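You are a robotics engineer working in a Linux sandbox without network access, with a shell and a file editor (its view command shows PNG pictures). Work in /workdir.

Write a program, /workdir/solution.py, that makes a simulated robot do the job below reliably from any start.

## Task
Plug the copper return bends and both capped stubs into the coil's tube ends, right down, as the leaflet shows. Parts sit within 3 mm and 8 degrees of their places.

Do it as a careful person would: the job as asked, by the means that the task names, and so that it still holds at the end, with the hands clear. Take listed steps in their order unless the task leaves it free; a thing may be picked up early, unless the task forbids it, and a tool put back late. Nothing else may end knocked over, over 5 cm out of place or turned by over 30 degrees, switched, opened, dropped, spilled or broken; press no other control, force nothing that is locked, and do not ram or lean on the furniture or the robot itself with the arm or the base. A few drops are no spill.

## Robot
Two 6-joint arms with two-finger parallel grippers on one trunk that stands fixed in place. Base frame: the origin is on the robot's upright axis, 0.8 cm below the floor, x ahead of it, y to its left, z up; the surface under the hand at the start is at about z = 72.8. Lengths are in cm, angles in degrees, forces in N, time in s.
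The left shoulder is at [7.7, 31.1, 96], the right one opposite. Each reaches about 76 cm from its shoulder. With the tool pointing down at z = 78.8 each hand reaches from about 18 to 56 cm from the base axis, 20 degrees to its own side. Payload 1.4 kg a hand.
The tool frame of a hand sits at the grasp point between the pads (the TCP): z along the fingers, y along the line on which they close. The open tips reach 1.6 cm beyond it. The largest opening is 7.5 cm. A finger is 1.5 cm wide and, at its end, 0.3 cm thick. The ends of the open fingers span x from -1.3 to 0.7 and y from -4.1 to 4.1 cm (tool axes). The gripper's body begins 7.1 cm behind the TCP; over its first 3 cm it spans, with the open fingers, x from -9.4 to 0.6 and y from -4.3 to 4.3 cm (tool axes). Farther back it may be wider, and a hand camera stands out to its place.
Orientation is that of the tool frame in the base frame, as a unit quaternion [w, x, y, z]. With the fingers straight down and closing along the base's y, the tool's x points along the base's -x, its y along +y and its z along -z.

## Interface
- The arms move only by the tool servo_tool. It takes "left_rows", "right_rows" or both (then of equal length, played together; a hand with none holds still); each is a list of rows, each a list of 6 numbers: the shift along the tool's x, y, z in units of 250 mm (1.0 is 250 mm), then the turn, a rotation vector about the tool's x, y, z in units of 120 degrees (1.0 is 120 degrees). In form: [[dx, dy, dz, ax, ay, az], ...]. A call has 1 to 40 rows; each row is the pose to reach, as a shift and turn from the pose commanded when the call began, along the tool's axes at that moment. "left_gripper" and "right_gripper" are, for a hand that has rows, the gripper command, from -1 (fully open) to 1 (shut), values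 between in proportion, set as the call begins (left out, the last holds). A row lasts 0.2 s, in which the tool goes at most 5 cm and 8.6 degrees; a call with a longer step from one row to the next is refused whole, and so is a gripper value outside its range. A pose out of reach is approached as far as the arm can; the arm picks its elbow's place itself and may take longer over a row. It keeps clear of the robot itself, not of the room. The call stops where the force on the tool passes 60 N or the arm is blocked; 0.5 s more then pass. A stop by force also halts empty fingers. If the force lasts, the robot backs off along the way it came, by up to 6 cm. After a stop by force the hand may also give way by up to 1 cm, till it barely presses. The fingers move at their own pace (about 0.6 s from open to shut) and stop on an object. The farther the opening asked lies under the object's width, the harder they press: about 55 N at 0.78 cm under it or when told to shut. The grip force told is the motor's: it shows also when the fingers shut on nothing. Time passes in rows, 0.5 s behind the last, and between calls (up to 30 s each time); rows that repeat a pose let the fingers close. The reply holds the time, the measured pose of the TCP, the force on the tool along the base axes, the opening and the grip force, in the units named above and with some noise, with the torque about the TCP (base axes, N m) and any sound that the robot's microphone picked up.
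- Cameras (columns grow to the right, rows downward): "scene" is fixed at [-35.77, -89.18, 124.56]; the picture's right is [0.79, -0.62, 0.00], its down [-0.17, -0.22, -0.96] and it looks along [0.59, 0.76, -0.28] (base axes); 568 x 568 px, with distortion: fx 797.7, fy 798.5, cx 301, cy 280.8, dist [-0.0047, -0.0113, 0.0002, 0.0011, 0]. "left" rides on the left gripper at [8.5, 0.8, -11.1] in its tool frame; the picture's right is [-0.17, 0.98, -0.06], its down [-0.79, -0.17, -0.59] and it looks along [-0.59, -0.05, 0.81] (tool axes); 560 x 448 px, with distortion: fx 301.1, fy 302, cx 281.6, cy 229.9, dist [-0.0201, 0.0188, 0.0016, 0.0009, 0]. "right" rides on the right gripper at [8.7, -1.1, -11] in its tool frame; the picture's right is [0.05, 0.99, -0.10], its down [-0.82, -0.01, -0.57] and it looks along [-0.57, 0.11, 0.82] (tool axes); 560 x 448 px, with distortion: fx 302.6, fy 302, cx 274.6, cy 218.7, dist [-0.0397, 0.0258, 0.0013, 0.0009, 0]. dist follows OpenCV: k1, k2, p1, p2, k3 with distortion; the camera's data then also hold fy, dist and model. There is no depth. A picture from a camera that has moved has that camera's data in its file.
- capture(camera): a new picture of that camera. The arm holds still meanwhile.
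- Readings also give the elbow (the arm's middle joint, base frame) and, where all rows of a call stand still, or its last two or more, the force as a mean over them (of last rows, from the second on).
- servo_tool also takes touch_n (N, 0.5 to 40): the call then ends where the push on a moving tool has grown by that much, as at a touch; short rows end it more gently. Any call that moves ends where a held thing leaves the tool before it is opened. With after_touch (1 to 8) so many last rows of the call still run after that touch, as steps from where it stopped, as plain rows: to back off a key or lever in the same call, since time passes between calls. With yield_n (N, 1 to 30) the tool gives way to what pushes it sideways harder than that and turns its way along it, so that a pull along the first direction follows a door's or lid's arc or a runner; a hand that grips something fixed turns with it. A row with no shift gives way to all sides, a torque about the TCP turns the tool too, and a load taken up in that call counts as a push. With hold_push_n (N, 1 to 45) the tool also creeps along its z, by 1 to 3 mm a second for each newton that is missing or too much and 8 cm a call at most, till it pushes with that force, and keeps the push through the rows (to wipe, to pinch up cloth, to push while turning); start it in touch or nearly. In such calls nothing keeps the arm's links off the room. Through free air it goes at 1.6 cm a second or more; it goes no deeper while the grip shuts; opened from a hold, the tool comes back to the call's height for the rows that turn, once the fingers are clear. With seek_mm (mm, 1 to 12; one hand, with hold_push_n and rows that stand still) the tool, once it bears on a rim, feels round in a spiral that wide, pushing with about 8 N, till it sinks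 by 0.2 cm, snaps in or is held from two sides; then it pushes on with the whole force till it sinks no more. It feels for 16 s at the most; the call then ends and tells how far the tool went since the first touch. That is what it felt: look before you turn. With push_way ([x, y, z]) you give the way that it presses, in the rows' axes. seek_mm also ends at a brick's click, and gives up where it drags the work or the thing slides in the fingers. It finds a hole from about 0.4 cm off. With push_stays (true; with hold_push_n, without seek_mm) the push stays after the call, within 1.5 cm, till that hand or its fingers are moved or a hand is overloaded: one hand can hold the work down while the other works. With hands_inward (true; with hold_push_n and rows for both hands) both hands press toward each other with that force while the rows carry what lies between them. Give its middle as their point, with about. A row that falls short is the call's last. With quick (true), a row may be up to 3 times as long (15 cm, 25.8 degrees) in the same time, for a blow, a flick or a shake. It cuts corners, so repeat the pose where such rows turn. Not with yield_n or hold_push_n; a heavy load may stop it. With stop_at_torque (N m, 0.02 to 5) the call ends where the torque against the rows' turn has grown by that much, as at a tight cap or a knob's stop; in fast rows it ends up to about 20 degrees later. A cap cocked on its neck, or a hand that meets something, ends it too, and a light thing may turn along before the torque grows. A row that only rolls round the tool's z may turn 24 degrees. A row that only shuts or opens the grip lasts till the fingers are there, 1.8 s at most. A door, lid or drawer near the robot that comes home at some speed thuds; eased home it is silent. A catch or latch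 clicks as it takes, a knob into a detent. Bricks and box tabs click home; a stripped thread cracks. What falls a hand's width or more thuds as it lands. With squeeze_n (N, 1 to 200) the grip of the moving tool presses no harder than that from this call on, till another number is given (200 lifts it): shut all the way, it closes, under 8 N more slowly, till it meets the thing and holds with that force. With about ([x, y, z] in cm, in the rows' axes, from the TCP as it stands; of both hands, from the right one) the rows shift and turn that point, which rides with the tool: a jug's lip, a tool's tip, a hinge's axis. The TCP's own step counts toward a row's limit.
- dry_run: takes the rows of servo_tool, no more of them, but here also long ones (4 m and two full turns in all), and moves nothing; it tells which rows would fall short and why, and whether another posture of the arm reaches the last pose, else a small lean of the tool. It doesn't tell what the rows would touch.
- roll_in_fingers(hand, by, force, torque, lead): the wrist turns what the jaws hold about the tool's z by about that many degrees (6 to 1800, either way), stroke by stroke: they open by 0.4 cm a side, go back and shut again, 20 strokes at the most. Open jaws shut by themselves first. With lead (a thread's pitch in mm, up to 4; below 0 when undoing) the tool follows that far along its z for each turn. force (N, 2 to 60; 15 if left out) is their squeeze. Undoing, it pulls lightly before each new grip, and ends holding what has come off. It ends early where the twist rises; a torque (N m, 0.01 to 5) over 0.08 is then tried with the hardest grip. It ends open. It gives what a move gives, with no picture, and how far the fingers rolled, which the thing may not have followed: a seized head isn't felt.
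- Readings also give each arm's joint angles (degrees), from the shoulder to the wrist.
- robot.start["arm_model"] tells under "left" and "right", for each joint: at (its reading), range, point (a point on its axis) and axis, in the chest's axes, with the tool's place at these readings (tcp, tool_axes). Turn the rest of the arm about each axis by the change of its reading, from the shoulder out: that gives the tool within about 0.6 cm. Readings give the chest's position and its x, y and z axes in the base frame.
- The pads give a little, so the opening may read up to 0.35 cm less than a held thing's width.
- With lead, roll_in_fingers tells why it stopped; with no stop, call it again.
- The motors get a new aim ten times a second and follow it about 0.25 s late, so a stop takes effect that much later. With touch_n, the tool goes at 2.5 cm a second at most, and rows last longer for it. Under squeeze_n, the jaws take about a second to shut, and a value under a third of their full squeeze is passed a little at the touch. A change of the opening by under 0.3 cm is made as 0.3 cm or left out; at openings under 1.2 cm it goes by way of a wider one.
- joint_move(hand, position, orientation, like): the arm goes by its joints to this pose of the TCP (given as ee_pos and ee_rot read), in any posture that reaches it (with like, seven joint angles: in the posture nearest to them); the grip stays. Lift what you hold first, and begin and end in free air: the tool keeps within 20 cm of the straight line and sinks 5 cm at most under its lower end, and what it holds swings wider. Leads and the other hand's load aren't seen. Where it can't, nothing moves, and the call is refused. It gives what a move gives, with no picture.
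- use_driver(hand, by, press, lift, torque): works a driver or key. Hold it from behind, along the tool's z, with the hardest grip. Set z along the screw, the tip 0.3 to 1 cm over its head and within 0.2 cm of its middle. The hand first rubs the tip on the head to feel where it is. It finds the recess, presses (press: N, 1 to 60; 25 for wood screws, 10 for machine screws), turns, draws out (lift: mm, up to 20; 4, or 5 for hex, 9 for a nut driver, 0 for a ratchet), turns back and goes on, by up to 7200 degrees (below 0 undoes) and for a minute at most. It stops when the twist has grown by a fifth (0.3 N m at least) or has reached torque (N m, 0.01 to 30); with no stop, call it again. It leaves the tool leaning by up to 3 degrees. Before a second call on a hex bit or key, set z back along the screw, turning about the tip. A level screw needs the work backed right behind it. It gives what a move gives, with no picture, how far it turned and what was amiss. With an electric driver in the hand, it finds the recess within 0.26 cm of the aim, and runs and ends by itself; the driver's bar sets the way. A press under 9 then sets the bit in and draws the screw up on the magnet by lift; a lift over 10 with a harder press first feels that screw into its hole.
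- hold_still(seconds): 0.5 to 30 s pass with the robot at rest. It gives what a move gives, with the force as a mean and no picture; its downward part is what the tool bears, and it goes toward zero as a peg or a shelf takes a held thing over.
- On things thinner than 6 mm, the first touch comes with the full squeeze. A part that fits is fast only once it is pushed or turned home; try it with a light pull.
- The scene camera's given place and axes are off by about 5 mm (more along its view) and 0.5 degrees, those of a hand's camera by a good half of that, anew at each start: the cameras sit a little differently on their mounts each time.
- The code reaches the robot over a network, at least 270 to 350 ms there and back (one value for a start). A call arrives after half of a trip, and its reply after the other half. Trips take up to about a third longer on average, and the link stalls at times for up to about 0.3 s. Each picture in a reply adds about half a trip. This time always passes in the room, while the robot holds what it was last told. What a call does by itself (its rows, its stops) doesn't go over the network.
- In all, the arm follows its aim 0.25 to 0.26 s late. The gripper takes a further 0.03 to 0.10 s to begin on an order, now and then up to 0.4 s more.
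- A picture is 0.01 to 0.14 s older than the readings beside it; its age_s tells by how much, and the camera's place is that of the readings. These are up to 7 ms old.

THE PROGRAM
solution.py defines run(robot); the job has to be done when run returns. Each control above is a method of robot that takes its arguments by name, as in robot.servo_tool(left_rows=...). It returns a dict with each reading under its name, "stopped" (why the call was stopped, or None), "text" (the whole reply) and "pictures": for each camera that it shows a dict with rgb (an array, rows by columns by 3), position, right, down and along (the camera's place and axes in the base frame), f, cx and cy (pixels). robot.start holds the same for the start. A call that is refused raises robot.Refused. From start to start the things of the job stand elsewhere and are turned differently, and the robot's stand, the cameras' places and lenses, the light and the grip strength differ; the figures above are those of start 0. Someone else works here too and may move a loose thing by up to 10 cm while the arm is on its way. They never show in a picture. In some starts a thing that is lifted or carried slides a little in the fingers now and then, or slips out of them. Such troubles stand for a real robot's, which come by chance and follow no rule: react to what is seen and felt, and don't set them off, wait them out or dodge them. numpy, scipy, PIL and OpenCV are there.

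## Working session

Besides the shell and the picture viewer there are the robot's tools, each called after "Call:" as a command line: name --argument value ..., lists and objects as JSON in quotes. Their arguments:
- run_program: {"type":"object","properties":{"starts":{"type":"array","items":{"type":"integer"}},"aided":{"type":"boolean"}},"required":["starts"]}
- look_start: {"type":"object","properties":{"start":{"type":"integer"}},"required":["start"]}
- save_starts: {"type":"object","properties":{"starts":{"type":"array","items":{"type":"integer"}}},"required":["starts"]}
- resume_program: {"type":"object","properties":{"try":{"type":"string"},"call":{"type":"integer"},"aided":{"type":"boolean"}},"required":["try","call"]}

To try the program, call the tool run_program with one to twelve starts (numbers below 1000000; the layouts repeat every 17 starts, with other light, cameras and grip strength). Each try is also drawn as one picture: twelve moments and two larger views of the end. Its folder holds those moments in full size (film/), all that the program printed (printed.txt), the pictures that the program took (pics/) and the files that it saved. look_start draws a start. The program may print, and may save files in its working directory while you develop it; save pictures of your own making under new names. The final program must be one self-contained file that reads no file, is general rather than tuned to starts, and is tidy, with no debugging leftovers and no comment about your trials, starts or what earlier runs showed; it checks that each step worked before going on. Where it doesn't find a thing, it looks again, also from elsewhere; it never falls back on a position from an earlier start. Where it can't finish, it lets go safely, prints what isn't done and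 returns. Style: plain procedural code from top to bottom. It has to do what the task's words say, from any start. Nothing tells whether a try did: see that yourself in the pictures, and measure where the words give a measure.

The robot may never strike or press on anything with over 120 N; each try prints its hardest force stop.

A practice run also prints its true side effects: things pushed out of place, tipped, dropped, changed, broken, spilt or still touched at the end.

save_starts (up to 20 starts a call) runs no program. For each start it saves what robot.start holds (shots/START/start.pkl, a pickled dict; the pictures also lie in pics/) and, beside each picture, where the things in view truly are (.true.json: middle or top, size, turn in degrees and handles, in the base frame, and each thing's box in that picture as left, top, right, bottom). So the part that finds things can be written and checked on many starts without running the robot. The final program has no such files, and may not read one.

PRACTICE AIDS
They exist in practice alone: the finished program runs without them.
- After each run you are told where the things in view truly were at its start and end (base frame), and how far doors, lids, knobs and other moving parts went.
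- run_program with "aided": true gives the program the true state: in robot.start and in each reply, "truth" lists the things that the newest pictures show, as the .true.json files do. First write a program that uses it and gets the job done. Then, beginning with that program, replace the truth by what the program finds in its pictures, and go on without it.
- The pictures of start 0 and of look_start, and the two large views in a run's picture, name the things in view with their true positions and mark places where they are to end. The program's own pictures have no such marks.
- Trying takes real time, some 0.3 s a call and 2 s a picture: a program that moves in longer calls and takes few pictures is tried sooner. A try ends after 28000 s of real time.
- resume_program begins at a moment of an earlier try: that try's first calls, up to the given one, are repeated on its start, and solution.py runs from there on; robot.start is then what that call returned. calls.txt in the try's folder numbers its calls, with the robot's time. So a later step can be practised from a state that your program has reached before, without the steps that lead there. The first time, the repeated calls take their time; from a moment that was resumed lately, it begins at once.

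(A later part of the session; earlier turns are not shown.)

Call:
run_program --starts '[151,152,153,154,155,156,157,158,159,160,161,162]'

```text
start 151: the program ran to its end; ended at 969 s after 532 calls; force stops 0; side effects: none; picture: runs/038_start151/film.png
truly, at the start (base frame, cm): return bend middle [35.5, 2.2, 73.9], turned -98.0 degrees; return bend middle [43.2, 14.7, 73.9], turned 83.0 degrees; return bend middle [48.0, 14.1, 73.9], turned 83.0 degrees; return bend middle [52.8, 13.5, 73.9], turned 83.0 degrees; return bend middle [37.4, -32.5, 73.9], turned 83.0 degrees; return bend middle [41.8, -38.3, 73.9], turned 157.0 degrees; return bend middle [47.1, -33.7, 73.9], turned 83.0 degrees; yellow capped inlet stub middle [33.9, -25.0, 75.6], turned -10.0 degrees; blue capped outlet stub middle [30.4, -38.7, 74.7], turned 123.0 degrees; evaporator coil middle [47.5, -9.8, 78.5], turned -97.0 degrees; coil job board middle [42.7, -9.2, 72.1], turned -97.0 degrees; coil leaflet middle [62.4, -25.2, 84.4], turned -97.0 degrees; sponge middle [50.4, -50.9, 72.8]
truly, at the end (base frame, cm): return bend middle [46.0, -8.7, 85.6], turned -96.0 degrees; return bend middle [49.0, -10.9, 85.6], turned 82.0 degrees; return bend middle [49.9, -3.6, 85.6], turned 83.0 degrees; return bend middle [46.9, -1.4, 85.6], turned 83.0 degrees; return bend middle [45.9, -22.7, 85.6], turned -37.0 degrees; return bend middle [48.1, -18.2, 85.6], turned -97.0 degrees; return bend middle [45.1, -16.0, 85.6], turned 83.0 degrees; yellow capped inlet stub middle [47.6, 4.1, 87.3], turned -48.0 degrees; blue capped outlet stub middle [50.6, 1.9, 87.3], turned 95.0 degrees; sponge middle [50.4, -50.9, 72.8]; thermostat dial middle [35.0, 82.5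, 84.6], turned to -50.0 degrees (shut -50.0, open 50.0); degreaser spray trigger middle [70.1, -55.9, 93.7], turned to -0.0 degrees (shut 0.0, open 20.0); coil leaflet middle [62.4, -25.2, 84.4], turned -97.0 degrees; wiring loom middle [58.9, 72.8, 80.6]; control box middle [41.2, 84.2, 79.9], turned 24.0 degrees; fresh air lever middle [46.7, 86.6, 92.6], slid to 0.0 (shut 0.0, open 4.5)
truly, parts that move: degreaser spray trigger turns from 0 (shut) to 20 (open) degrees: -0 at the start, -0 to -0 on the way, -0 at the end; thermostat dial turns from -50 (shut) to 50 (open) degrees: -50 at the start, -50 to -50 on the way, -50 at the end; fan selector turns from -45 (shut) to 45 (open) degrees: -45 at the start, -45 to -45 on the way, -45 at the end; long nose pliers handle turns from 0 (shut) to 35 (open) degrees: -0 at the start, -0 to -0 on the way, -0 at the end; fresh air lever slides from 0 (shut) to 45 (open) mm: 0 at the start, 0 to 0 on the way, 0 at the end
9 of 9 parts are in place.

start 152: the program ran to its end; ended at 964 s after 547 calls; force stops 0; side effects: none; picture: runs/038_start152/film.png
truly, at the start (base frame, cm): return bend middle [42.5, 8.1, 73.8], turned 114.0 degrees; return bend middle [50.4, 20.4, 73.8], turned 84.0 degrees; return bend middle [55.1, 19.9, 73.8], turned 84.0 degrees; return bend middle [59.9, 19.4, 73.8], turned 84.0 degrees; return bend middle [45.4, -26.1, 73.8], turned 84.0 degrees; return bend middle [52.5, -34.3, 72.9], turned 176.0 degrees; return bend middle [54.9, -27.1, 73.8], turned 84.0 degrees; yellow capped inlet stub middle [41.9, -18.6, 75.4], turned 43.0 degrees; blue capped outlet stub middle [38.2, -23.0, 75.4], turned 20.0 degrees; evaporator coil middle [55.0, -3.6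, 78.3], turned -96.0 degrees; coil job board middle [50.3, -3.1, 72.0], turned -96.0 degrees; coil leaflet middle [70.2, -18.8, 84.3], turned -96.0 degrees
truly, at the end (base frame, cm): return bend middle [56.5, -4.7, 85.3], turned 84.0 degrees; return bend middle [54.3, 4.6, 85.3], turned 84.0 degrees; return bend middle [53.5, -2.6, 85.3], turned 84.0 degrees; return bend middle [57.3, 2.5, 85.3], turned 84.0 degrees; return bend middle [55.7, -11.9, 85.3], turned 84.0 degrees; return bend middle [52.8, -9.8, 85.3], turned -96.0 degrees; return bend middle [53.7, -16.3, 85.3], turned -36.0 degrees; yellow capped inlet stub middle [54.9, 10.1, 87.0], turned 81.0 degrees; blue capped outlet stub middle [57.8, 7.9, 87.0], turned 17.0 degrees; sponge middle [61.9, -52.8, 72.7]; degreaser spray trigger middle [74.0, -44.9, 93.6], turned to -0.0 degrees (shut 0.0, open 20.0)
truly, parts that move: degreaser spray trigger turns from 0 (shut) to 20 (open) degrees: -0 at the start, -0 to -0 on the way, -0 at the end; long nose pliers handle turns from 0 (shut) to 35 (open) degrees: -0 at the start, -0 to -0 on the way, -0 at the end; bench scale tare button slides from 0 (shut) to 2 (open) mm: -0 at the start, -0 to -0 on the way, -0 at the end
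9 of 9 parts are in place.

start 153: the program ran to its end; ended at 1011 s after 557 calls; force stops 0; side effects: none; picture: runs/038_start153/film.png
truly, at the start (base frame, cm): return bend middle [34.8, 28.4, 75.5], turned 83.0 degrees; return bend middle [42.2, 32.6, 75.5], turned -10.0 degrees; return bend middle [44.1, 27.3, 75.5], turned 83.0 degrees; return bend middle [48.8, 26.7, 75.5], turned 83.0 degrees; return bend middle [29.9, -25.3, 74.7], turned -165.0 degrees; return bend middle [38.6, -18.5, 75.5], turned 83.0 degrees; return bend middle [43.3, -19.0, 75.5], turned 83.0 degrees; yellow capped inlet stub middle [29.5, -15.2, 77.2], turned 11.0 degrees; blue capped outlet stub middle [29.0, -19.5, 77.2], turned 61.0 degrees; evaporator coil middle [43.7, 4.1, 79.9], turned -97.0 degrees; coil job board middle [39.0, 4.7, 73.8], turned -97.0 degrees; coil leaflet middle [58.7, -11.3, 86.1], turned -97.0 degrees; sponge middle [44.9, -39.4, 74.5]; paint brush middle [57.5, 29.1, 73.6], turned -86.0 degrees
truly, at the end (base frame, cm): return bend middle [42.9, 12.3, 86.9], turned -97.0 degrees; return bend middle [45.8, 10.2, 86.9], turned -97.0 degrees; return bend middle [45.0, 3.1, 86.9], turned 83.0 degrees; return bend middle [42.1, 5.2, 86.9], turned 83.0 degrees; return bend middle [42.1, -8.3, 86.9], turned 143.0 degrees; return bend middle [44.2, -4.0, 86.9], turned 84.0 degrees; return bend middle [41.3, -1.9, 86.9], turned 84.0 degrees; yellow capped inlet stub middle [43.5, 17.7, 88.5], turned 56.0 degrees; blue capped outlet stub middle [46.4, 15.6, 88.5], turned 100.0 degrees; sponge middle [44.9, -39.4, 74.5]; paint brush middle [57.5, 29.1, 73.6], turned -86.0 degrees; degreaser spray trigger middle [74.0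, -43.6, 95.4], turned to -0.0 degrees (shut 0.0, open 20.0); degreaser spray middle [70.8, -45.4, 86.3], turned -151.0 degrees
truly, parts that move: degreaser spray trigger turns from 0 (shut) to 20 (open) degrees: -0 at the start, -0 to -0 on the way, -0 at the end; long nose pliers handle turns from 0 (shut) to 35 (open) degrees: -0 at the start, -0 to -0 on the way, -0 at the end
9 of 9 parts are in place.

start 154: the program ran to its end; ended at 906 s after 486 calls; force stops 0; side effects: none; picture: runs/038_start154/film.png
truly, at the start (base frame, cm): return bend middle [40.6, 4.6, 74.4], turned -58.0 degrees; return bend middle [38.5, 14.8, 74.4], turned 54.0 degrees; return bend middle [48.1, 26.5, 74.4], turned 86.0 degrees; return bend middle [52.9, 26.2, 74.4], turned 86.0 degrees; return bend middle [41.7, -27.0, 73.5], turned -2.0 degrees; return bend middle [45.1, -20.7, 74.4], turned 86.0 degrees; return bend middle [48.9, -28.3, 73.5], turned 166.0 degrees; yellow capped inlet stub middle [33.0, -20.7, 76.1], turned 67.0 degrees; blue capped outlet stub middle [32.1, -23.6, 76.1], turned 44.0 degrees; evaporator coil middle [49.0, 2.8, 78.9], turned -94.0 degrees; coil leaflet middle [64.7, -11.8, 84.9], turned -94.0 degrees; coil job board middle [44.2, 3.1, 72.6], turned -94.0 degrees; sponge middle [56.1, -45.8, 73.3]
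truly, at the end (base frame, cm): return bend middle [47.5, 3.8, 86.1], turned -94.0 degrees; return bend middle [50.5, 1.7, 86.1], turned 86.0 degrees; return bend middle [51.0, 9.1, 86.1], turned 86.0 degrees; return bend middle [47.9, 11.1, 86.1], turned 86.0 degrees; return bend middle [47.0, -3.6, 86.1], turned 86.0 degrees; return bend middle [50.0, -5.6, 86.1], turned 87.0 degrees; return bend middle [48.1, -10.1, 86.1], turned 147.0 degrees; yellow capped inlet stub middle [48.3, 16.6, 87.8], turned 113.0 degrees; blue capped outlet stub middle [51.3, 14.6, 87.8], turned 22.0 degrees; sponge middle [56.1, -45.8, 73.3]; degreaser spray trigger middle [72.4, -39.4, 94.2], turned to -0.0 degrees (shut 0.0, open 20.0)
truly, parts that move: degreaser spray trigger turns from 0 (shut) to 20 (open) degrees: -0 at the start, -0 to -0 on the way, -0 at the end; long nose pliers handle turns from 0 (shut) to 35 (open) degrees: -0 at the start, -0 to -0 on the way, -0 at the end
9 of 9 parts are in place.

start 155: the program ran to its end; ended at 861 s after 486 calls; force stops 0; side effects: none; picture: runs/038_start155/film.png
truly, at the start (base frame, cm): return bend middle [37.5, 26.6, 74.2], turned 95.0 degrees; return bend middle [42.2, 27.0, 74.2], turned 95.0 degrees; return bend middle [46.8, 27.5, 74.2], turned 95.0 degrees; return bend middle [51.5, 27.9, 74.2], turned 95.0 degrees; return bend middle [44.4, -23.5, 74.2], turned 24.0 degrees; return bend middle [43.4, -28.8, 73.4], turned -47.0 degrees; yellow capped inlet stub middle [42.2, -11.9, 75.9], turned -92.0 degrees; blue capped outlet stub middle [39.4, -22.5, 75.9], turned 123.0 degrees; evaporator coil middle [51.2, 4.9, 78.6], turned -85.0 degrees; coil job board middle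 [46.5, 4.4, 72.5], turned -85.0 degrees
truly, at the end (base frame, cm): return bend middle [48.9, 12.7, 85.6], turned 95.0 degrees; return bend middle [52.1, 11.2, 85.6], turned 95.0 degrees; return bend middle [49.5, 5.6, 85.6], turned 95.0 degrees; return bend middle [52.8, 4.1, 85.6], turned 95.0 degrees; return bend middle [50.1, -1.5, 85.6], turned 95.0 degrees; return bend middle [52.2, -7.6, 85.6], turned -25.0 degrees; return bend middle [53.4, -3.0, 85.6], turned 95.0 degrees; yellow capped inlet stub middle [48.4, 18.0, 87.2], turned -46.0 degrees; blue capped outlet stub middle [51.6, 16.5, 87.2], turned 149.0 degrees; paint brush middle [60.8, 32.3, 72.5], turned -80.0 degrees; long screwdriver middle [58.8, 60.8, 73.1], turned -81.0 degrees; sponge middle [66.3, -42.3, 73.2]
truly, parts that move: long nose pliers handle turns from 0 (shut) to 35 (open) degrees: -0 at the start, -0 to -0 on the way, -0 at the end; bench scale tare button slides from 0 (shut) to 2 (open) mm: -0 at the start, -0 to -0 on the way, -0 at the end; degreaser spray trigger turns from 0 (shut) to 20 (open) degrees: -0 at the start, -0 to -0 on the way, -0 at the end
9 of 9 parts are in place.

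start 156: the program ran to its end; ended at 913 s after 510 calls; force stops 0; side effects: none; picture: runs/038_start156/film.png
truly, at the start (base frame, cm): return bend middle [29.7, 30.7, 75.5], turned 12.0 degrees; return bend middle [34.9, 36.8, 75.5], turned 96.0 degrees; return bend middle [39.7, 37.3, 75.5], turned 96.0 degrees; return bend middle [45.5, 43.3, 75.1], turned -49.0 degrees; return bend middle [40.0, -17.8, 73.3], turned 7.0 degrees; return bend middle [44.5, -9.5, 75.5], turned 96.0 degrees; return bend middle [49.3, -9.0, 75.5], turned 96.0 degrees; yellow capped inlet stub middle [32.4, -3.5, 77.2], turned -48.0 degrees; blue capped outlet stub middle [34.4, -14.8, 77.2], turned -73.0 degrees; evaporator coil middle [44.5, 14.2, 80.0], turned -84.0 degrees; coil job board middle [39.7, 13.7, 73.7], turned -84.0 degrees; paint brush middle [53.7, 41.8, 73.6], turned -85.0 degrees; coil leaflet middle [61.0, 3.7, 86.0], turned -84.0 degrees; sponge middle [55.3, -26.5, 74.4]; wire brush middle [62.7, 39.1, 74.8], turned -84.0 degrees
truly, at the end (base frame, cm): return bend middle [42.0, 22.1, 87.1], turned 96.0 degrees; return bend middle [45.3, 20.6, 87.1], turned -84.0 degrees; return bend middle [46.0, 13.3, 87.1], turned 95.0 degrees; return bend middle [42.7, 14.8, 87.1], turned -84.0 degrees; return bend middle [43.4, 7.5, 87.1], turned 96.0 degrees; return bend middle [45.6, 1.3, 87.1], turned -24.0 degrees; return bend middle [46.7, 6.0, 87.1], turned 95.0 degrees; yellow capped inlet stub middle [41.4, 27.6, 88.8], turned 13.0 degrees; blue capped outlet stub middle [44.8, 26.1, 88.8], turned -27.0 degrees; paint brush middle [53.7, 41.8, 73.6], turned -85.0 degrees; evaporator coil middle [44.4, 14.1, 80.0], turned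 -84.0 degrees; sponge middle [55.3, -26.5, 74.4]; wire brush middle [62.7, 39.1, 74.8], turned -84.0 degrees; coil job board middle [39.7, 13.7, 73.7], turned -84.0 degrees
truly, parts that move: degreaser spray trigger turns from 0 (shut) to 20 (open) degrees: -0 at the start, -0 to -0 on the way, -0 at the end; long nose pliers handle turns from 0 (shut) to 35 (open) degrees: -0 at the start, -0 to -0 on the way, -0 at the end
9 of 9 parts are in place.

start 157: the program ran to its end; ended at 1133 s after 601 calls; force stops 0; side effects: none; picture: runs/038_start157/film.png
truly, at the start (base frame, cm): return bend middle [44.7, 29.3, 74.0], turned -68.0 degrees; return bend middle [48.5, 36.0, 74.0], turned 91.0 degrees; return bend middle [53.5, 36.1, 74.0], turned 91.0 degrees; return bend middle [61.1, 36.6, 74.0], turned -87.0 degrees; return bend middle [49.5, -12.7, 74.0], turned 91.0 degrees; return bend middle [54.4, -12.6, 74.0], turned 91.0 degrees; return bend middle [60.6, -20.4, 73.1], turned 78.0 degrees; yellow capped inlet stub middle [40.3, -13.8, 74.8], turned -56.0 degrees; blue capped outlet stub middle [44.4, -17.2, 75.7], turned 164.0 degrees; evaporator coil middle [56.4, 11.8, 78.7], turned -89.0 degrees; coil job board middle [51.5, 11.7, 72.2], turned -89.0 degrees
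truly, at the end (base frame, cm): return bend middle [54.6, 20.3, 86.0], turned -89.0 degrees; return bend middle [57.9, 18.5, 86.0], turned 91.0 degrees; return bend middle [56.7, -1.4, 86.0], turned -29.0 degrees; return bend middle [58.1, 10.9, 86.0], turned -89.0 degrees; return bend middle [54.8, 12.7, 86.0], turned 91.0 degrees; return bend middle [54.9, 5.2, 86.0], turned 91.0 degrees; return bend middle [58.3, 3.3, 86.0], turned 91.0 degrees; yellow capped inlet stub middle [54.5, 26.0, 87.8], turned -4.0 degrees; blue capped outlet stub middle [57.8, 24.2, 87.8], turned -136.0 degrees
truly, parts that move: bench scale tare button slides from 0 (shut) to 2 (open) mm: -0 at the start, -0 to -0 on the way, -0 at the end; degreaser spray trigger turns from 0 (shut) to 20 (open) degrees: -0 at the start, -0 to -0 on the way, -0 at the end; long nose pliers handle turns from 0 (shut) to 35 (open) degrees: -0 at the start, -0 to -0 on the way, -0 at the end
Setback with 3 parts in: the part sits badly in the fingers.
9 of 9 parts are in place.

start 158: the program ran to its end; ended at 993 s after 550 calls; force stops 0; side effects: none; picture: runs/038_start158/film.png
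truly, at the start (base frame, cm): return bend middle [41.4, 30.1, 74.2], turned 75.0 degrees; return bend middle [45.3, 29.8, 74.2], turned -59.0 degrees; return bend middle [51.5, 39.0, 74.2], turned 94.0 degrees; return bend middle [51.6, -15.1, 73.4], turned -84.0 degrees; return bend middle [55.1, -7.2, 74.2], turned 94.0 degrees; return bend middle [61.0, -14.4, 73.4], turned 137.0 degrees; yellow capped inlet stub middle [43.2, -6.7, 75.9], turned -177.0 degrees; blue capped outlet stub middle [43.6, -12.8, 75.9], turned -17.0 degrees; evaporator coil middle [55.6, 16.0, 78.6], turned -86.0 degrees; coil job board middle [50.9, 15.7, 72.5], turned -86.0 degrees
truly, at the end (base frame, cm): return bend middle [53.5, 24.0, 85.6], turned 94.0 degrees; return bend middle [57.3, 15.3, 85.6], turned -86.0 degrees; return bend middle [56.7, 22.4, 85.6], turned 94.0 degrees; return bend middle [54.0, 16.8, 85.6], turned 94.0 degrees; return bend middle [54.6, 9.6, 85.6], turned -86.0 degrees; return bend middle [57.8, 8.1, 85.6], turned 95.0 degrees; return bend middle [56.6, 3.5, 85.6], turned 154.0 degrees; yellow capped inlet stub middle [53.0, 29.4, 87.3], turned -128.0 degrees; blue capped outlet stub middle [56.3, 27.8, 87.3], turned 32.0 degrees; paint brush middle [64.7, 43.4, 72.4], turned -85.0 degrees
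truly, parts that move: degreaser spray trigger turns from 0 (shut) to 20 (open) degrees: -0 at the start, -0 to -0 on the way, -0 at the end; long nose pliers handle turns from 0 (shut) to 35 (open) degrees: 0 at the start, 0 to 0 on the way, 0 at the end
9 of 9 parts are in place.

start 159: the program ran to its end; ended at 984 s after 548 calls; force stops 0; side effects: none; picture: runs/038_start159/film.png
truly, at the start (base frame, cm): return bend middle [39.2, 16.4, 74.5], turned 85.0 degrees; return bend middle [39.7, 21.6, 74.5], turned -6.0 degrees; return bend middle [47.6, 25.5, 72.3], turned -33.0 degrees; return bend middle [52.7, 22.0, 74.1], turned 93.0 degrees; return bend middle [40.3, -32.5, 74.5], turned 85.0 degrees; return bend middle [45.2, -32.9, 74.5], turned 85.0 degrees; return bend middle [50.2, -33.3, 74.5], turned 85.0 degrees; yellow capped inlet stub middle [35.5, -29.8, 76.3], turned -106.0 degrees; blue capped outlet stub middle [33.4, -36.9, 76.3], turned -54.0 degrees; evaporator coil middle [49.6, -8.8, 79.2], turned -95.0 degrees; coil job board middle [44.7, -8.5, 72.7], turned -95.0 degrees
truly, at the end (base frame, cm): return bend middle [51.2, -9.9, 86.6], turned 85.0 degrees; return bend middle [51.8, -2.4, 86.6], turned -95.0 degrees; return bend middle [47.4, -15.3, 86.6], turned -95.0 degrees; return bend middle [48.7, -0.2, 86.6], turned 85.0 degrees; return bend middle [50.6, -17.5, 86.6], turned 86.0 degrees; return bend middle [48.6, -22.1, 86.6], turned -34.0 degrees; return bend middle [48.1, -7.7, 86.6], turned 85.0 degrees; yellow capped inlet stub middle [49.1, 5.4, 88.3], turned -3.0 degrees; blue capped outlet stub middle [52.2, 3.3, 88.3], turned 65.0 degrees; sponge middle [61.7, -53.5, 73.3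]; degreaser spray trigger middle [72.2, -55.2, 94.2], turned to -0.0 degrees (shut 0.0, open 20.0)
truly, parts that move: degreaser spray trigger turns from 0 (shut) to 20 (open) degrees: -0 at the start, -0 to -0 on the way, -0 at the end; long nose pliers handle turns from 0 (shut) to 35 (open) degrees: -0 at the start, -0 to -0 on the way, -0 at the end; thermostat dial turns from -50 (shut) to 50 (open) degrees: -50 at the start, -50 to -50 on the way, -50 at the end; fan selector turns from -45 (shut) to 45 (open) degrees: -45 at the start, -45 to -45 on the way, -45 at the end
9 of 9 parts are in place.

start 160: the program ran to its end; ended at 946 s after 539 calls; force stops 0; side effects: none; picture: runs/038_start160/film.png
truly, at the start (base frame, cm): return bend middle [40.3, 14.6, 75.4], turned -42.0 degrees; return bend middle [44.2, 22.4, 75.4], turned 90.0 degrees; return bend middle [48.3, 28.9, 74.5], turned 16.0 degrees; return bend middle [54.7, 29.3, 74.5], turned -26.0 degrees; return bend middle [44.0, -25.3, 75.4], turned 90.0 degrees; return bend middle [48.9, -25.3, 75.4], turned 90.0 degrees; return bend middle [53.8, -25.3, 75.4], turned 90.0 degrees; yellow capped inlet stub middle [36.3, -20.7, 77.1], turned -159.0 degrees; blue capped outlet stub middle [39.2, -27.5, 77.1], turned -22.0 degrees
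truly, at the end (base frame, cm): return bend middle [53.0, 5.0, 87.2], turned -90.0 degrees; return bend middle [49.8, 6.9, 87.2], turned 89.0 degrees; return bend middle [53.0, -2.4, 87.2], turned -90.0 degrees; return bend middle [49.8, -0.5, 87.2], turned -91.0 degrees; return bend middle [51.4, -14.4, 87.2], turned -30.0 degrees; return bend middle [49.8, -8.0, 87.2], turned 90.0 degrees; return bend middle [53.0, -9.8, 87.2], turned 90.0 degrees; yellow capped inlet stub middle [49.8, 12.5, 88.9], turned -116.0 degrees; blue capped outlet stub middle [53.0, 10.6, 88.9], turned -14.0 degrees; sponge middle [62.1, -48.1, 74.3]
truly, parts that move: degreaser spray trigger turns from 0 (shut) to 20 (open) degrees: -0 at the start, -0 to -0 on the way, -0 at the end; long nose pliers handle turns from 0 (shut) to 35 (open) degrees: -0 at the start, -0 to -0 on the way, -0 at the end; thermostat dial turns from -50 (shut) to 50 (open) degrees: -50 at the start, -50 to -50 on the way, -50 at the end
9 of 9 parts are in place.

start 161: the program ran to its end; ended at 983 s after 537 calls; force stops 0; side effects: none; picture: runs/038_start161/film.png
truly, at the start (base frame, cm): return bend middle [37.7, 15.0, 74.3], turned -117.0 degrees; return bend middle [42.2, 27.5, 74.3], turned 87.0 degrees; return bend middle [35.6, 34.7, 73.5], turned -164.0 degrees; return bend middle [51.5, 27.0, 74.3], turned 87.0 degrees; return bend middle [39.8, -18.5, 74.3], turned 87.0 degrees; return bend middle [44.5, -18.8, 74.3], turned 87.0 degrees; return bend middle [49.7, -26.1, 74.0], turned -91.0 degrees; yellow capped inlet stub middle [31.3, -12.7, 75.1], turned -148.0 degrees; blue capped outlet stub middle [30.6, -25.7, 75.1], turned -122.0 degrees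; evaporator coil middle [48.0, 4.1, 78.8], turned -93.0 degrees; coil job board middle [43.3, 4.4, 72.6], turned -93.0 degrees; coil leaflet middle [64.1, -10.2, 84.9], turned -93.0 degrees
truly, at the end (base frame, cm): return bend middle [46.9, 12.2, 85.7], turned -93.0 degrees; return bend middle [49.5, 3.2, 85.7], turned 87.0 degrees; return bend middle [49.9, 10.3, 85.7], turned 87.0 degrees; return bend middle [46.5, 5.1, 85.7], turned 87.0 degrees; return bend middle [49.2, -4.0, 85.7], turned 88.0 degrees; return bend middle [46.2, -2.1, 85.7], turned 88.0 degrees; return bend middle [47.4, -8.4, 85.7], turned -33.0 degrees; yellow capped inlet stub middle [47.2, 17.6, 87.4], turned -88.0 degrees; blue capped outlet stub middle [50.2, 15.7, 87.4], turned -100.0 degrees; sponge middle [58.4, -42.9, 73.3]; paint brush middle [61.2, 31.0, 72.4], turned -80.0 degrees
truly, parts that move: degreaser spray trigger turns from 0 (shut) to 20 (open) degrees: -0 at the start, -0 to -0 on the way, -0 at the end; long nose pliers handle turns from 0 (shut) to 35 (open) degrees: -0 at the start, -0 to -0 on the way, -0 at the end
9 of 9 parts are in place.

start 162: the program ran to its end; ended at 975 s after 535 calls; force stops 0; side effects: none; picture: runs/038_start162/film.png
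truly, at the start (base frame, cm): return bend middle [44.6, 8.5, 74.1], turned 91.0 degrees; return bend middle [52.9, 20.4, 74.1], turned 84.0 degrees; return bend middle [57.6, 19.9, 74.1], turned 84.0 degrees; return bend middle [48.0, -25.8, 74.1], turned 84.0 degrees; return bend middle [52.2, -32.3, 73.7], turned -52.0 degrees; return bend middle [57.4, -26.8, 74.1], turned 84.0 degrees; yellow capped inlet stub middle [41.4, -21.4, 75.7], turned 25.0 degrees; blue capped outlet stub middle [40.5, -31.9, 74.9], turned 112.0 degrees
truly, at the end (base frame, cm): return bend middle [58.9, -4.5, 85.5], turned 84.0 degrees; return bend middle [56.7, 4.8, 85.5], turned 84.0 degrees; return bend middle [59.6, 2.7, 85.5], turned 84.0 degrees; return bend middle [56.0, -2.3, 85.5], turned 84.0 degrees; return bend middle [55.2, -9.5, 85.5], turned 84.0 degrees; return bend middle [56.1, -16.0, 85.5], turned -35.0 degrees; return bend middle [58.2, -11.6, 85.5], turned 84.0 degrees; yellow capped inlet stub middle [57.3, 10.2, 87.2], turned 51.0 degrees; blue capped outlet stub middle [60.2, 8.1, 87.2], turned 101.0 degrees; sponge middle [64.9, -51.8, 73.0]
truly, parts that move: long nose pliers handle turns from 0 (shut) to 35 (open) degrees: -0 at the start, -0 to -0 on the way, -0 at the end; bench scale tare button slides from 0 (shut) to 2 (open) mm: -0 at the start, -0 to -0 on the way, -0 at the end; degreaser spray trigger turns from 0 (shut) to 20 (open) degrees: -0 at the start, -0 to -0 on the way, -0 at the end
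9 of 9 parts are in place.
```

```bash
cd /workdir && ls runs/038_start157 && head -3 runs/038_start157/calls.txt | cut -c1-250; for d in runs/038_*; do echo "$d: $(grep -ci 'left the tool' $d/calls.txt) $(grep -ci 'stopped\|thud\|refus' $d/calls.txt) $(grep -c joint_move $d/calls.txt) | $(cat $d/printed.txt | tr '\n' ' ')"; done; md5sum solution.py final_038.py
```

```text
calls.txt
film
film.png
pics
printed.txt
solution.py
1 4.3 s servo_tool
2 9.7 s servo_tool
3 10.0 s capture
runs/038_start151: 0 0 0 | 9 of 9 parts are in place. 
runs/038_start152: 0 0 0 | 9 of 9 parts are in place. 
runs/038_start153: 0 0 0 | 9 of 9 parts are in place. 
runs/038_start154: 0 0 0 | 9 of 9 parts are in place. 
runs/038_start155: 0 0 0 | 9 of 9 parts are in place. 
runs/038_start156: 0 0 0 | 9 of 9 parts are in place. 
runs/038_start157: 0 0 0 | Setback with 3 parts in: the part sits badly in the fingers. 9 of 9 parts are in place. 
runs/038_start158: 0 0 0 | 9 of 9 parts are in place. 
runs/038_start159: 0 0 0 | 9 of 9 parts are in place. 
runs/038_start160: 0 0 0 | 9 of 9 parts are in place. 
runs/038_start161: 0 0 0 | 9 of 9 parts are in place. 
runs/038_start162: 0 0 0 | 9 of 9 parts are in place. 
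98f89a589a727c06acd9a4242e424b81  solution.py
98f89a589a727c06acd9a4242e424b81  final_038.py
```

View /workdir/runs/038_start157/film.png

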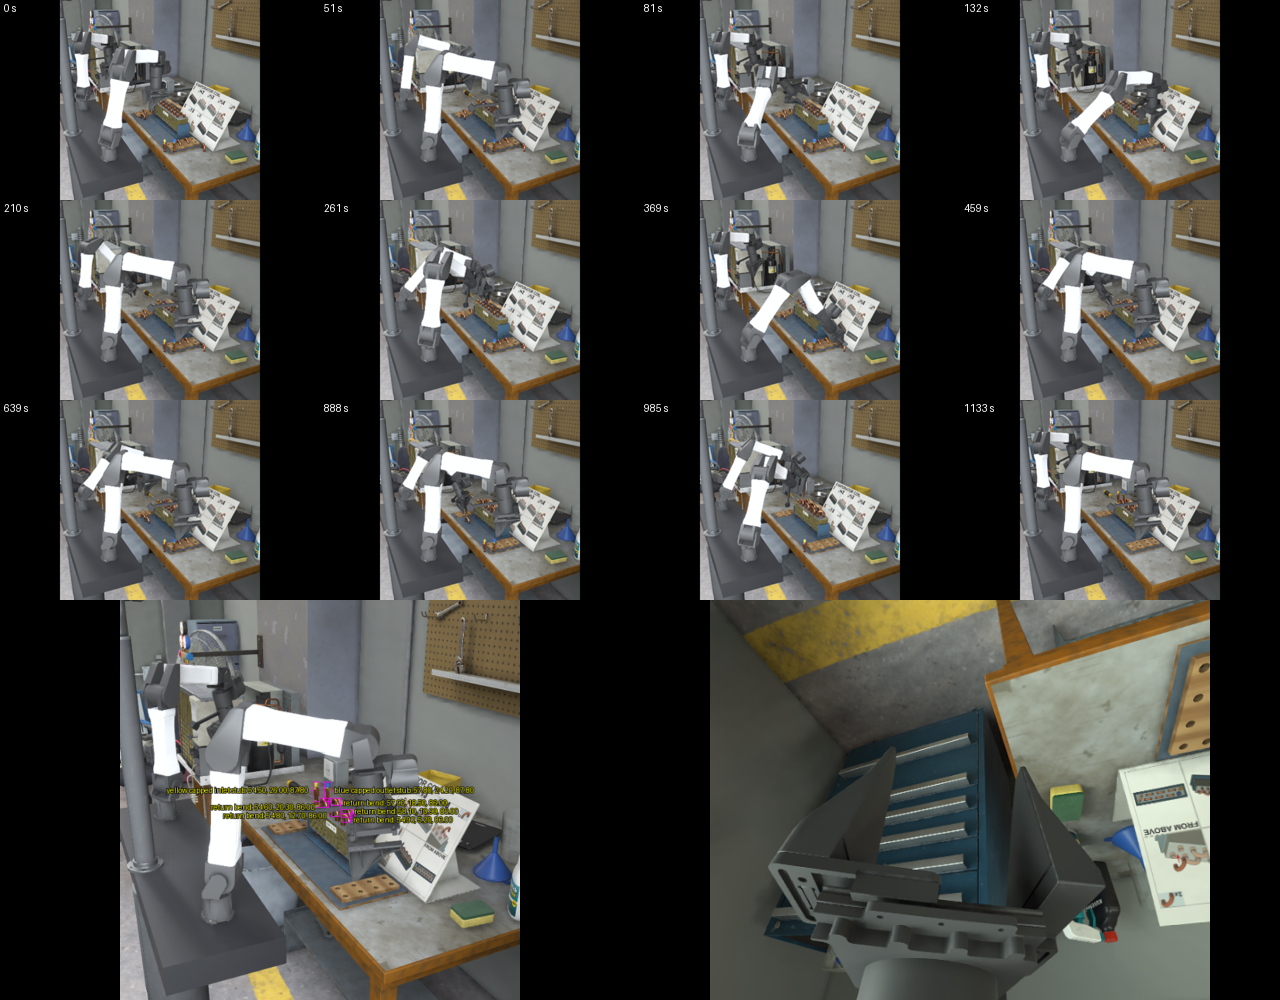

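View /workdir/runs/038_start161/film.png

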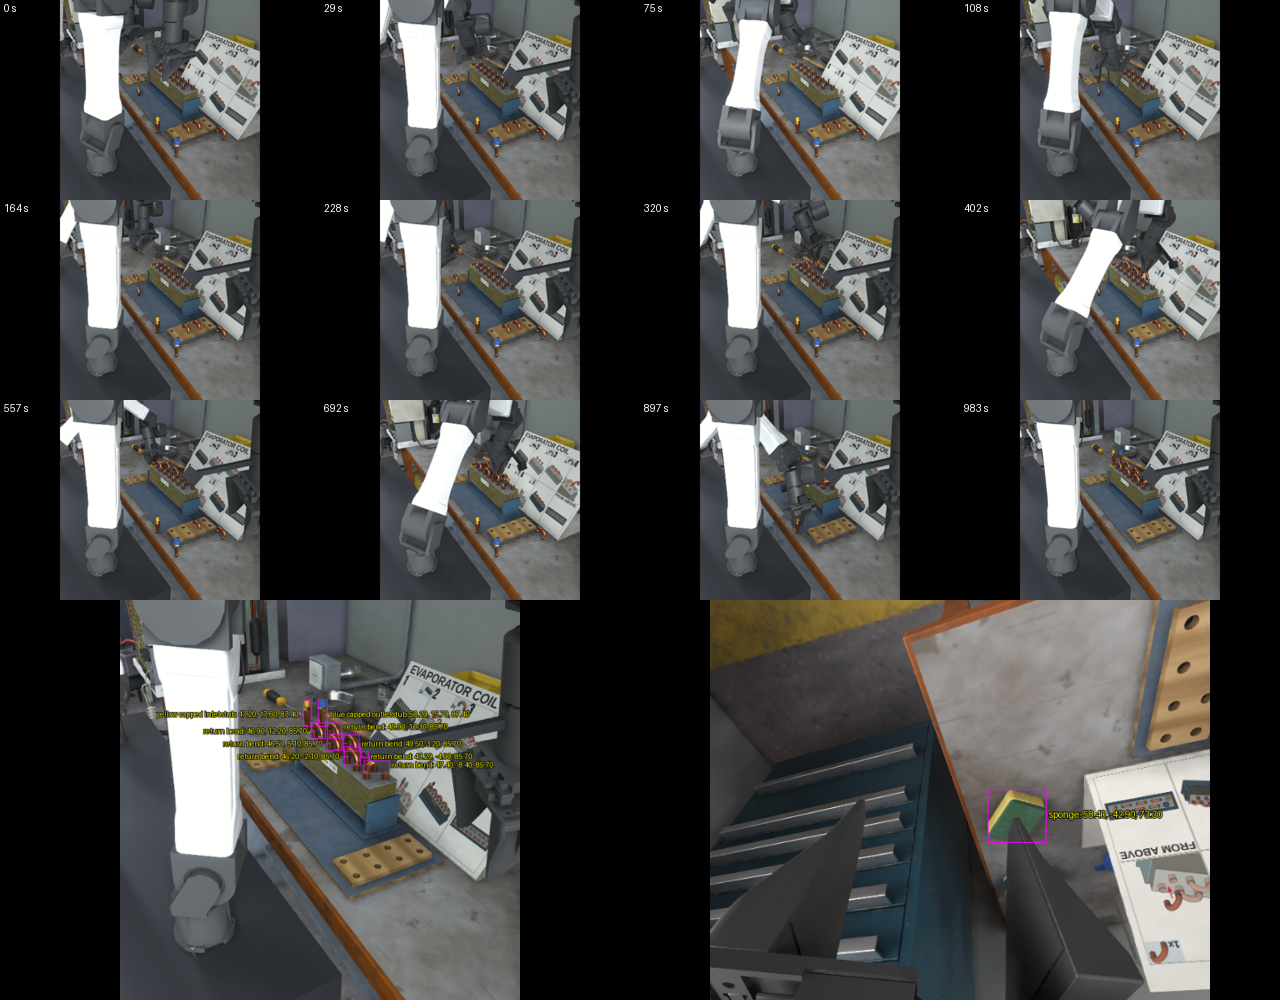

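```bash
cd /workdir && ls runs/038_start151/film | head -30; ls runs/038_start151/pics | head -8; ls runs/038_start151/pics | wc -l; python3 - <<'E'
import cv2,glob,numpy as np
tiles=[]
for d in sorted(glob.glob('runs/038_*')):
    best=None
    for f in sorted(glob.glob(d+'/pics/*.png')+glob.glob(d+'/pics/*.jpg'))[:60]:
        im=cv2.imread(f)
        if 'scene' in f: continue
        g=im.min(2).astype(float)
        m=(g>np.percentile(g,99)*0.85).astype(np.uint8)
        m=cv2.morphologyEx(m,cv2.MORPH_CLOSE,np.ones((9,9),np.uint8))
        n,l,st,c=cv2.connectedComponentsWithStats(m)
        if best is None: best=im
    tiles.append(best)
if tiles and tiles[0] is not None:
    rows=[np.hstack(tiles[i:i+3]) for i in range(0,12,3)]
    cv2.imwrite('v/leaflets_038.png',np.vstack(rows))
E
```

```text
00_0s.png
01_28s.png
02_79s.png
03_116s.png
04_154s.png
05_244s.png
06_304s.png
07_429s.png
08_531s.png
09_659s.png
10_903s.png
11_969s.png
000_left.json
000_left.png
000_right.json
000_right.png
000_scene.json
000_scene.png
004_left.json
004_left.png
448
```

```bash
cd /workdir && python3 - <<'E'
import cv2,glob,numpy as np
ref=cv2.imread('runs/038_start161/pics/000_scene.png')
tiles=[]
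for d in sorted(glob.glob('runs/038_*')):
    im=cv2.imread(d+'/pics/000_scene.png')
    t=im[60:440,230:568].copy()
    t=cv2.resize(t,None,fx=1.3,fy=1.3,interpolation=cv2.INTER_CUBIC)
    cv2.putText(t,d[-3:],(5,20),0,0.7,(0,255,255),2)
    tiles.append(t)
cv2.imwrite('v/leaflets_038.png',np.vstack([np.hstack(tiles[i:i+4]) for i in range(0,12,4)]))
E
```

```text
(no output)
```

View /workdir/v/leaflets_038.png

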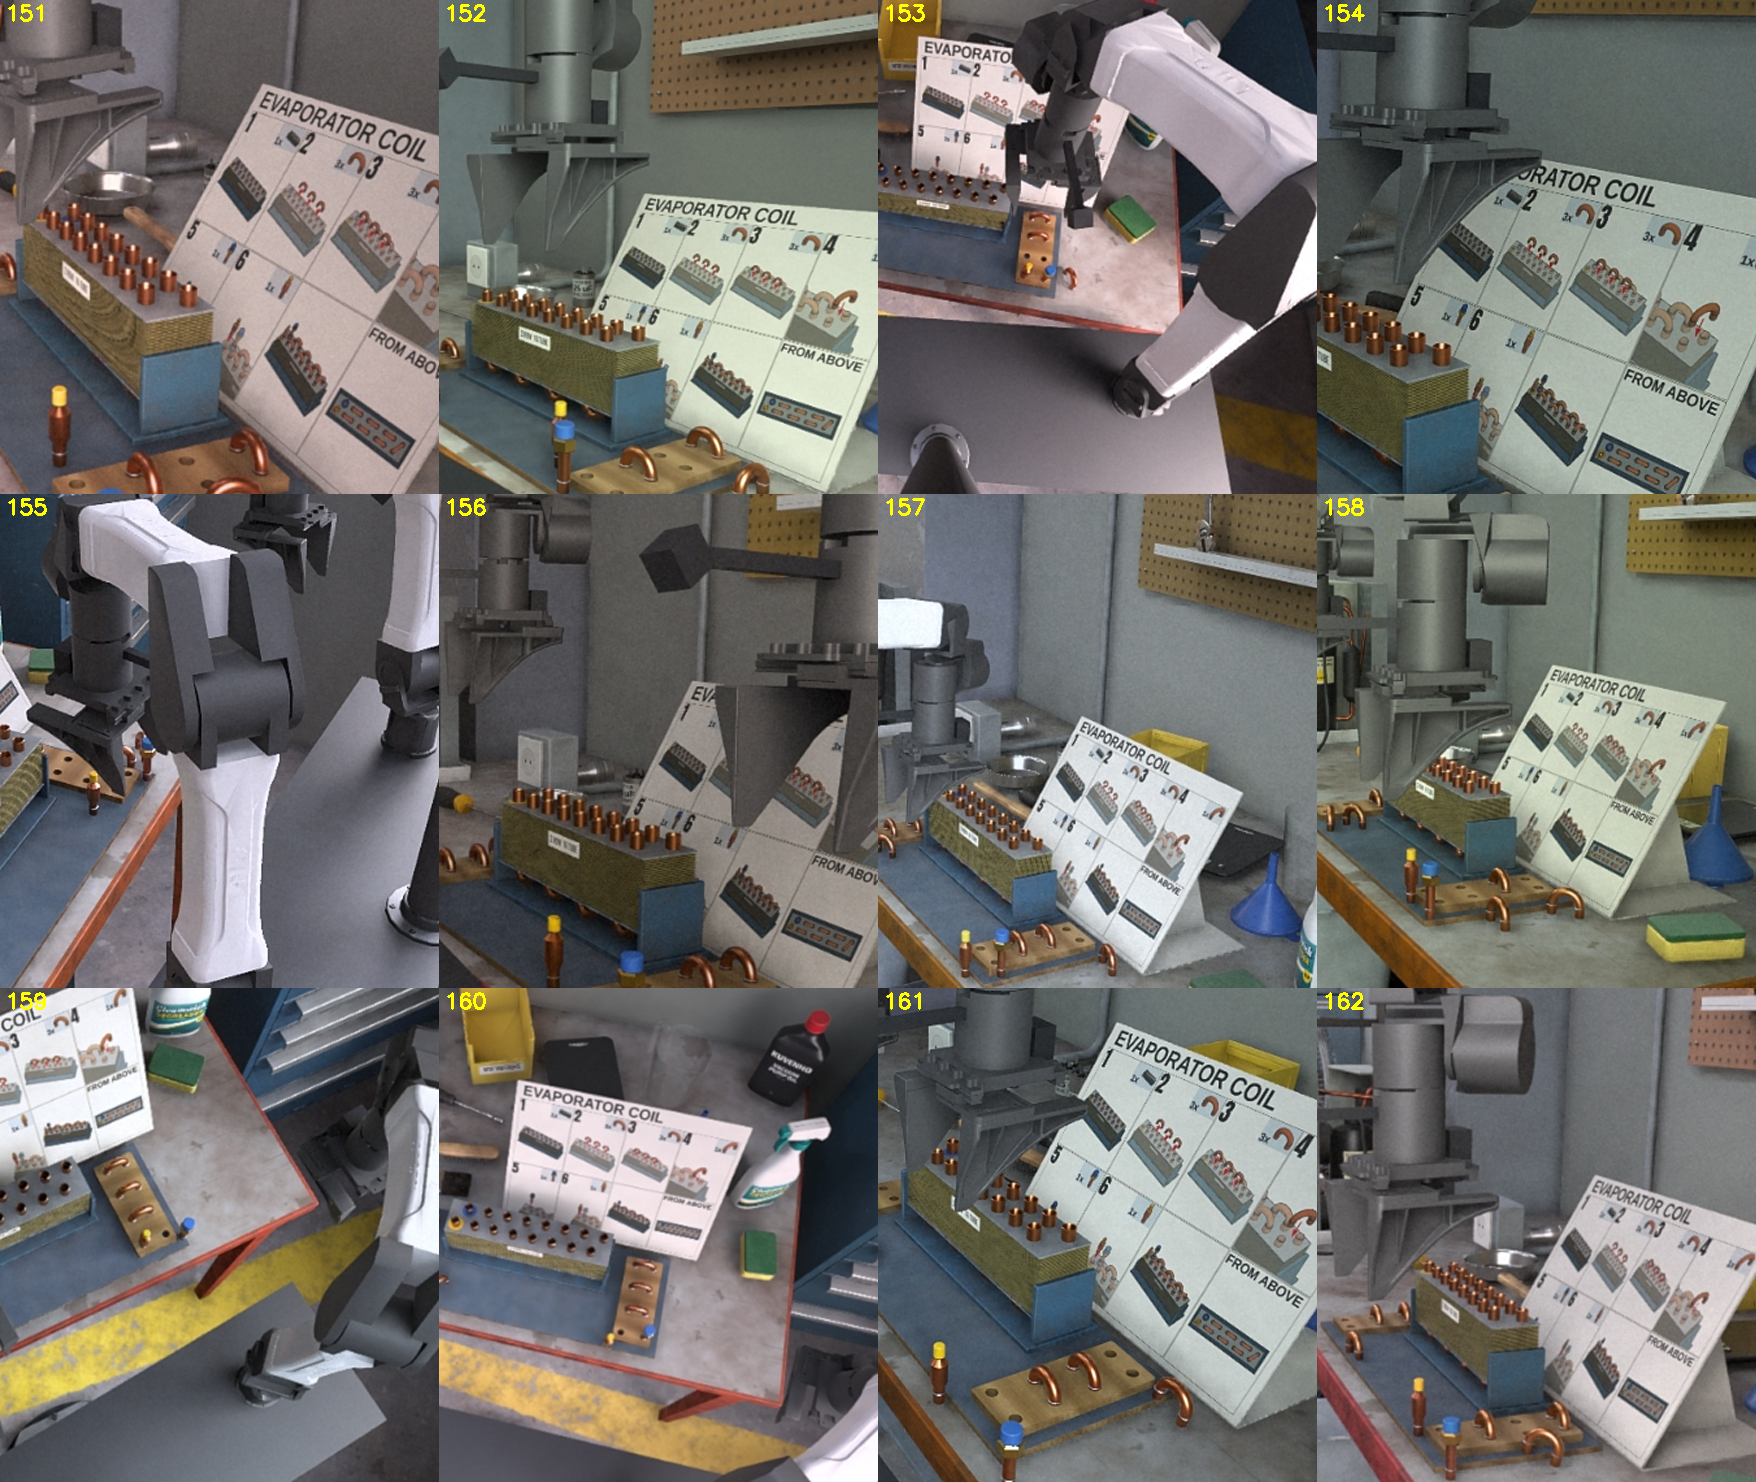

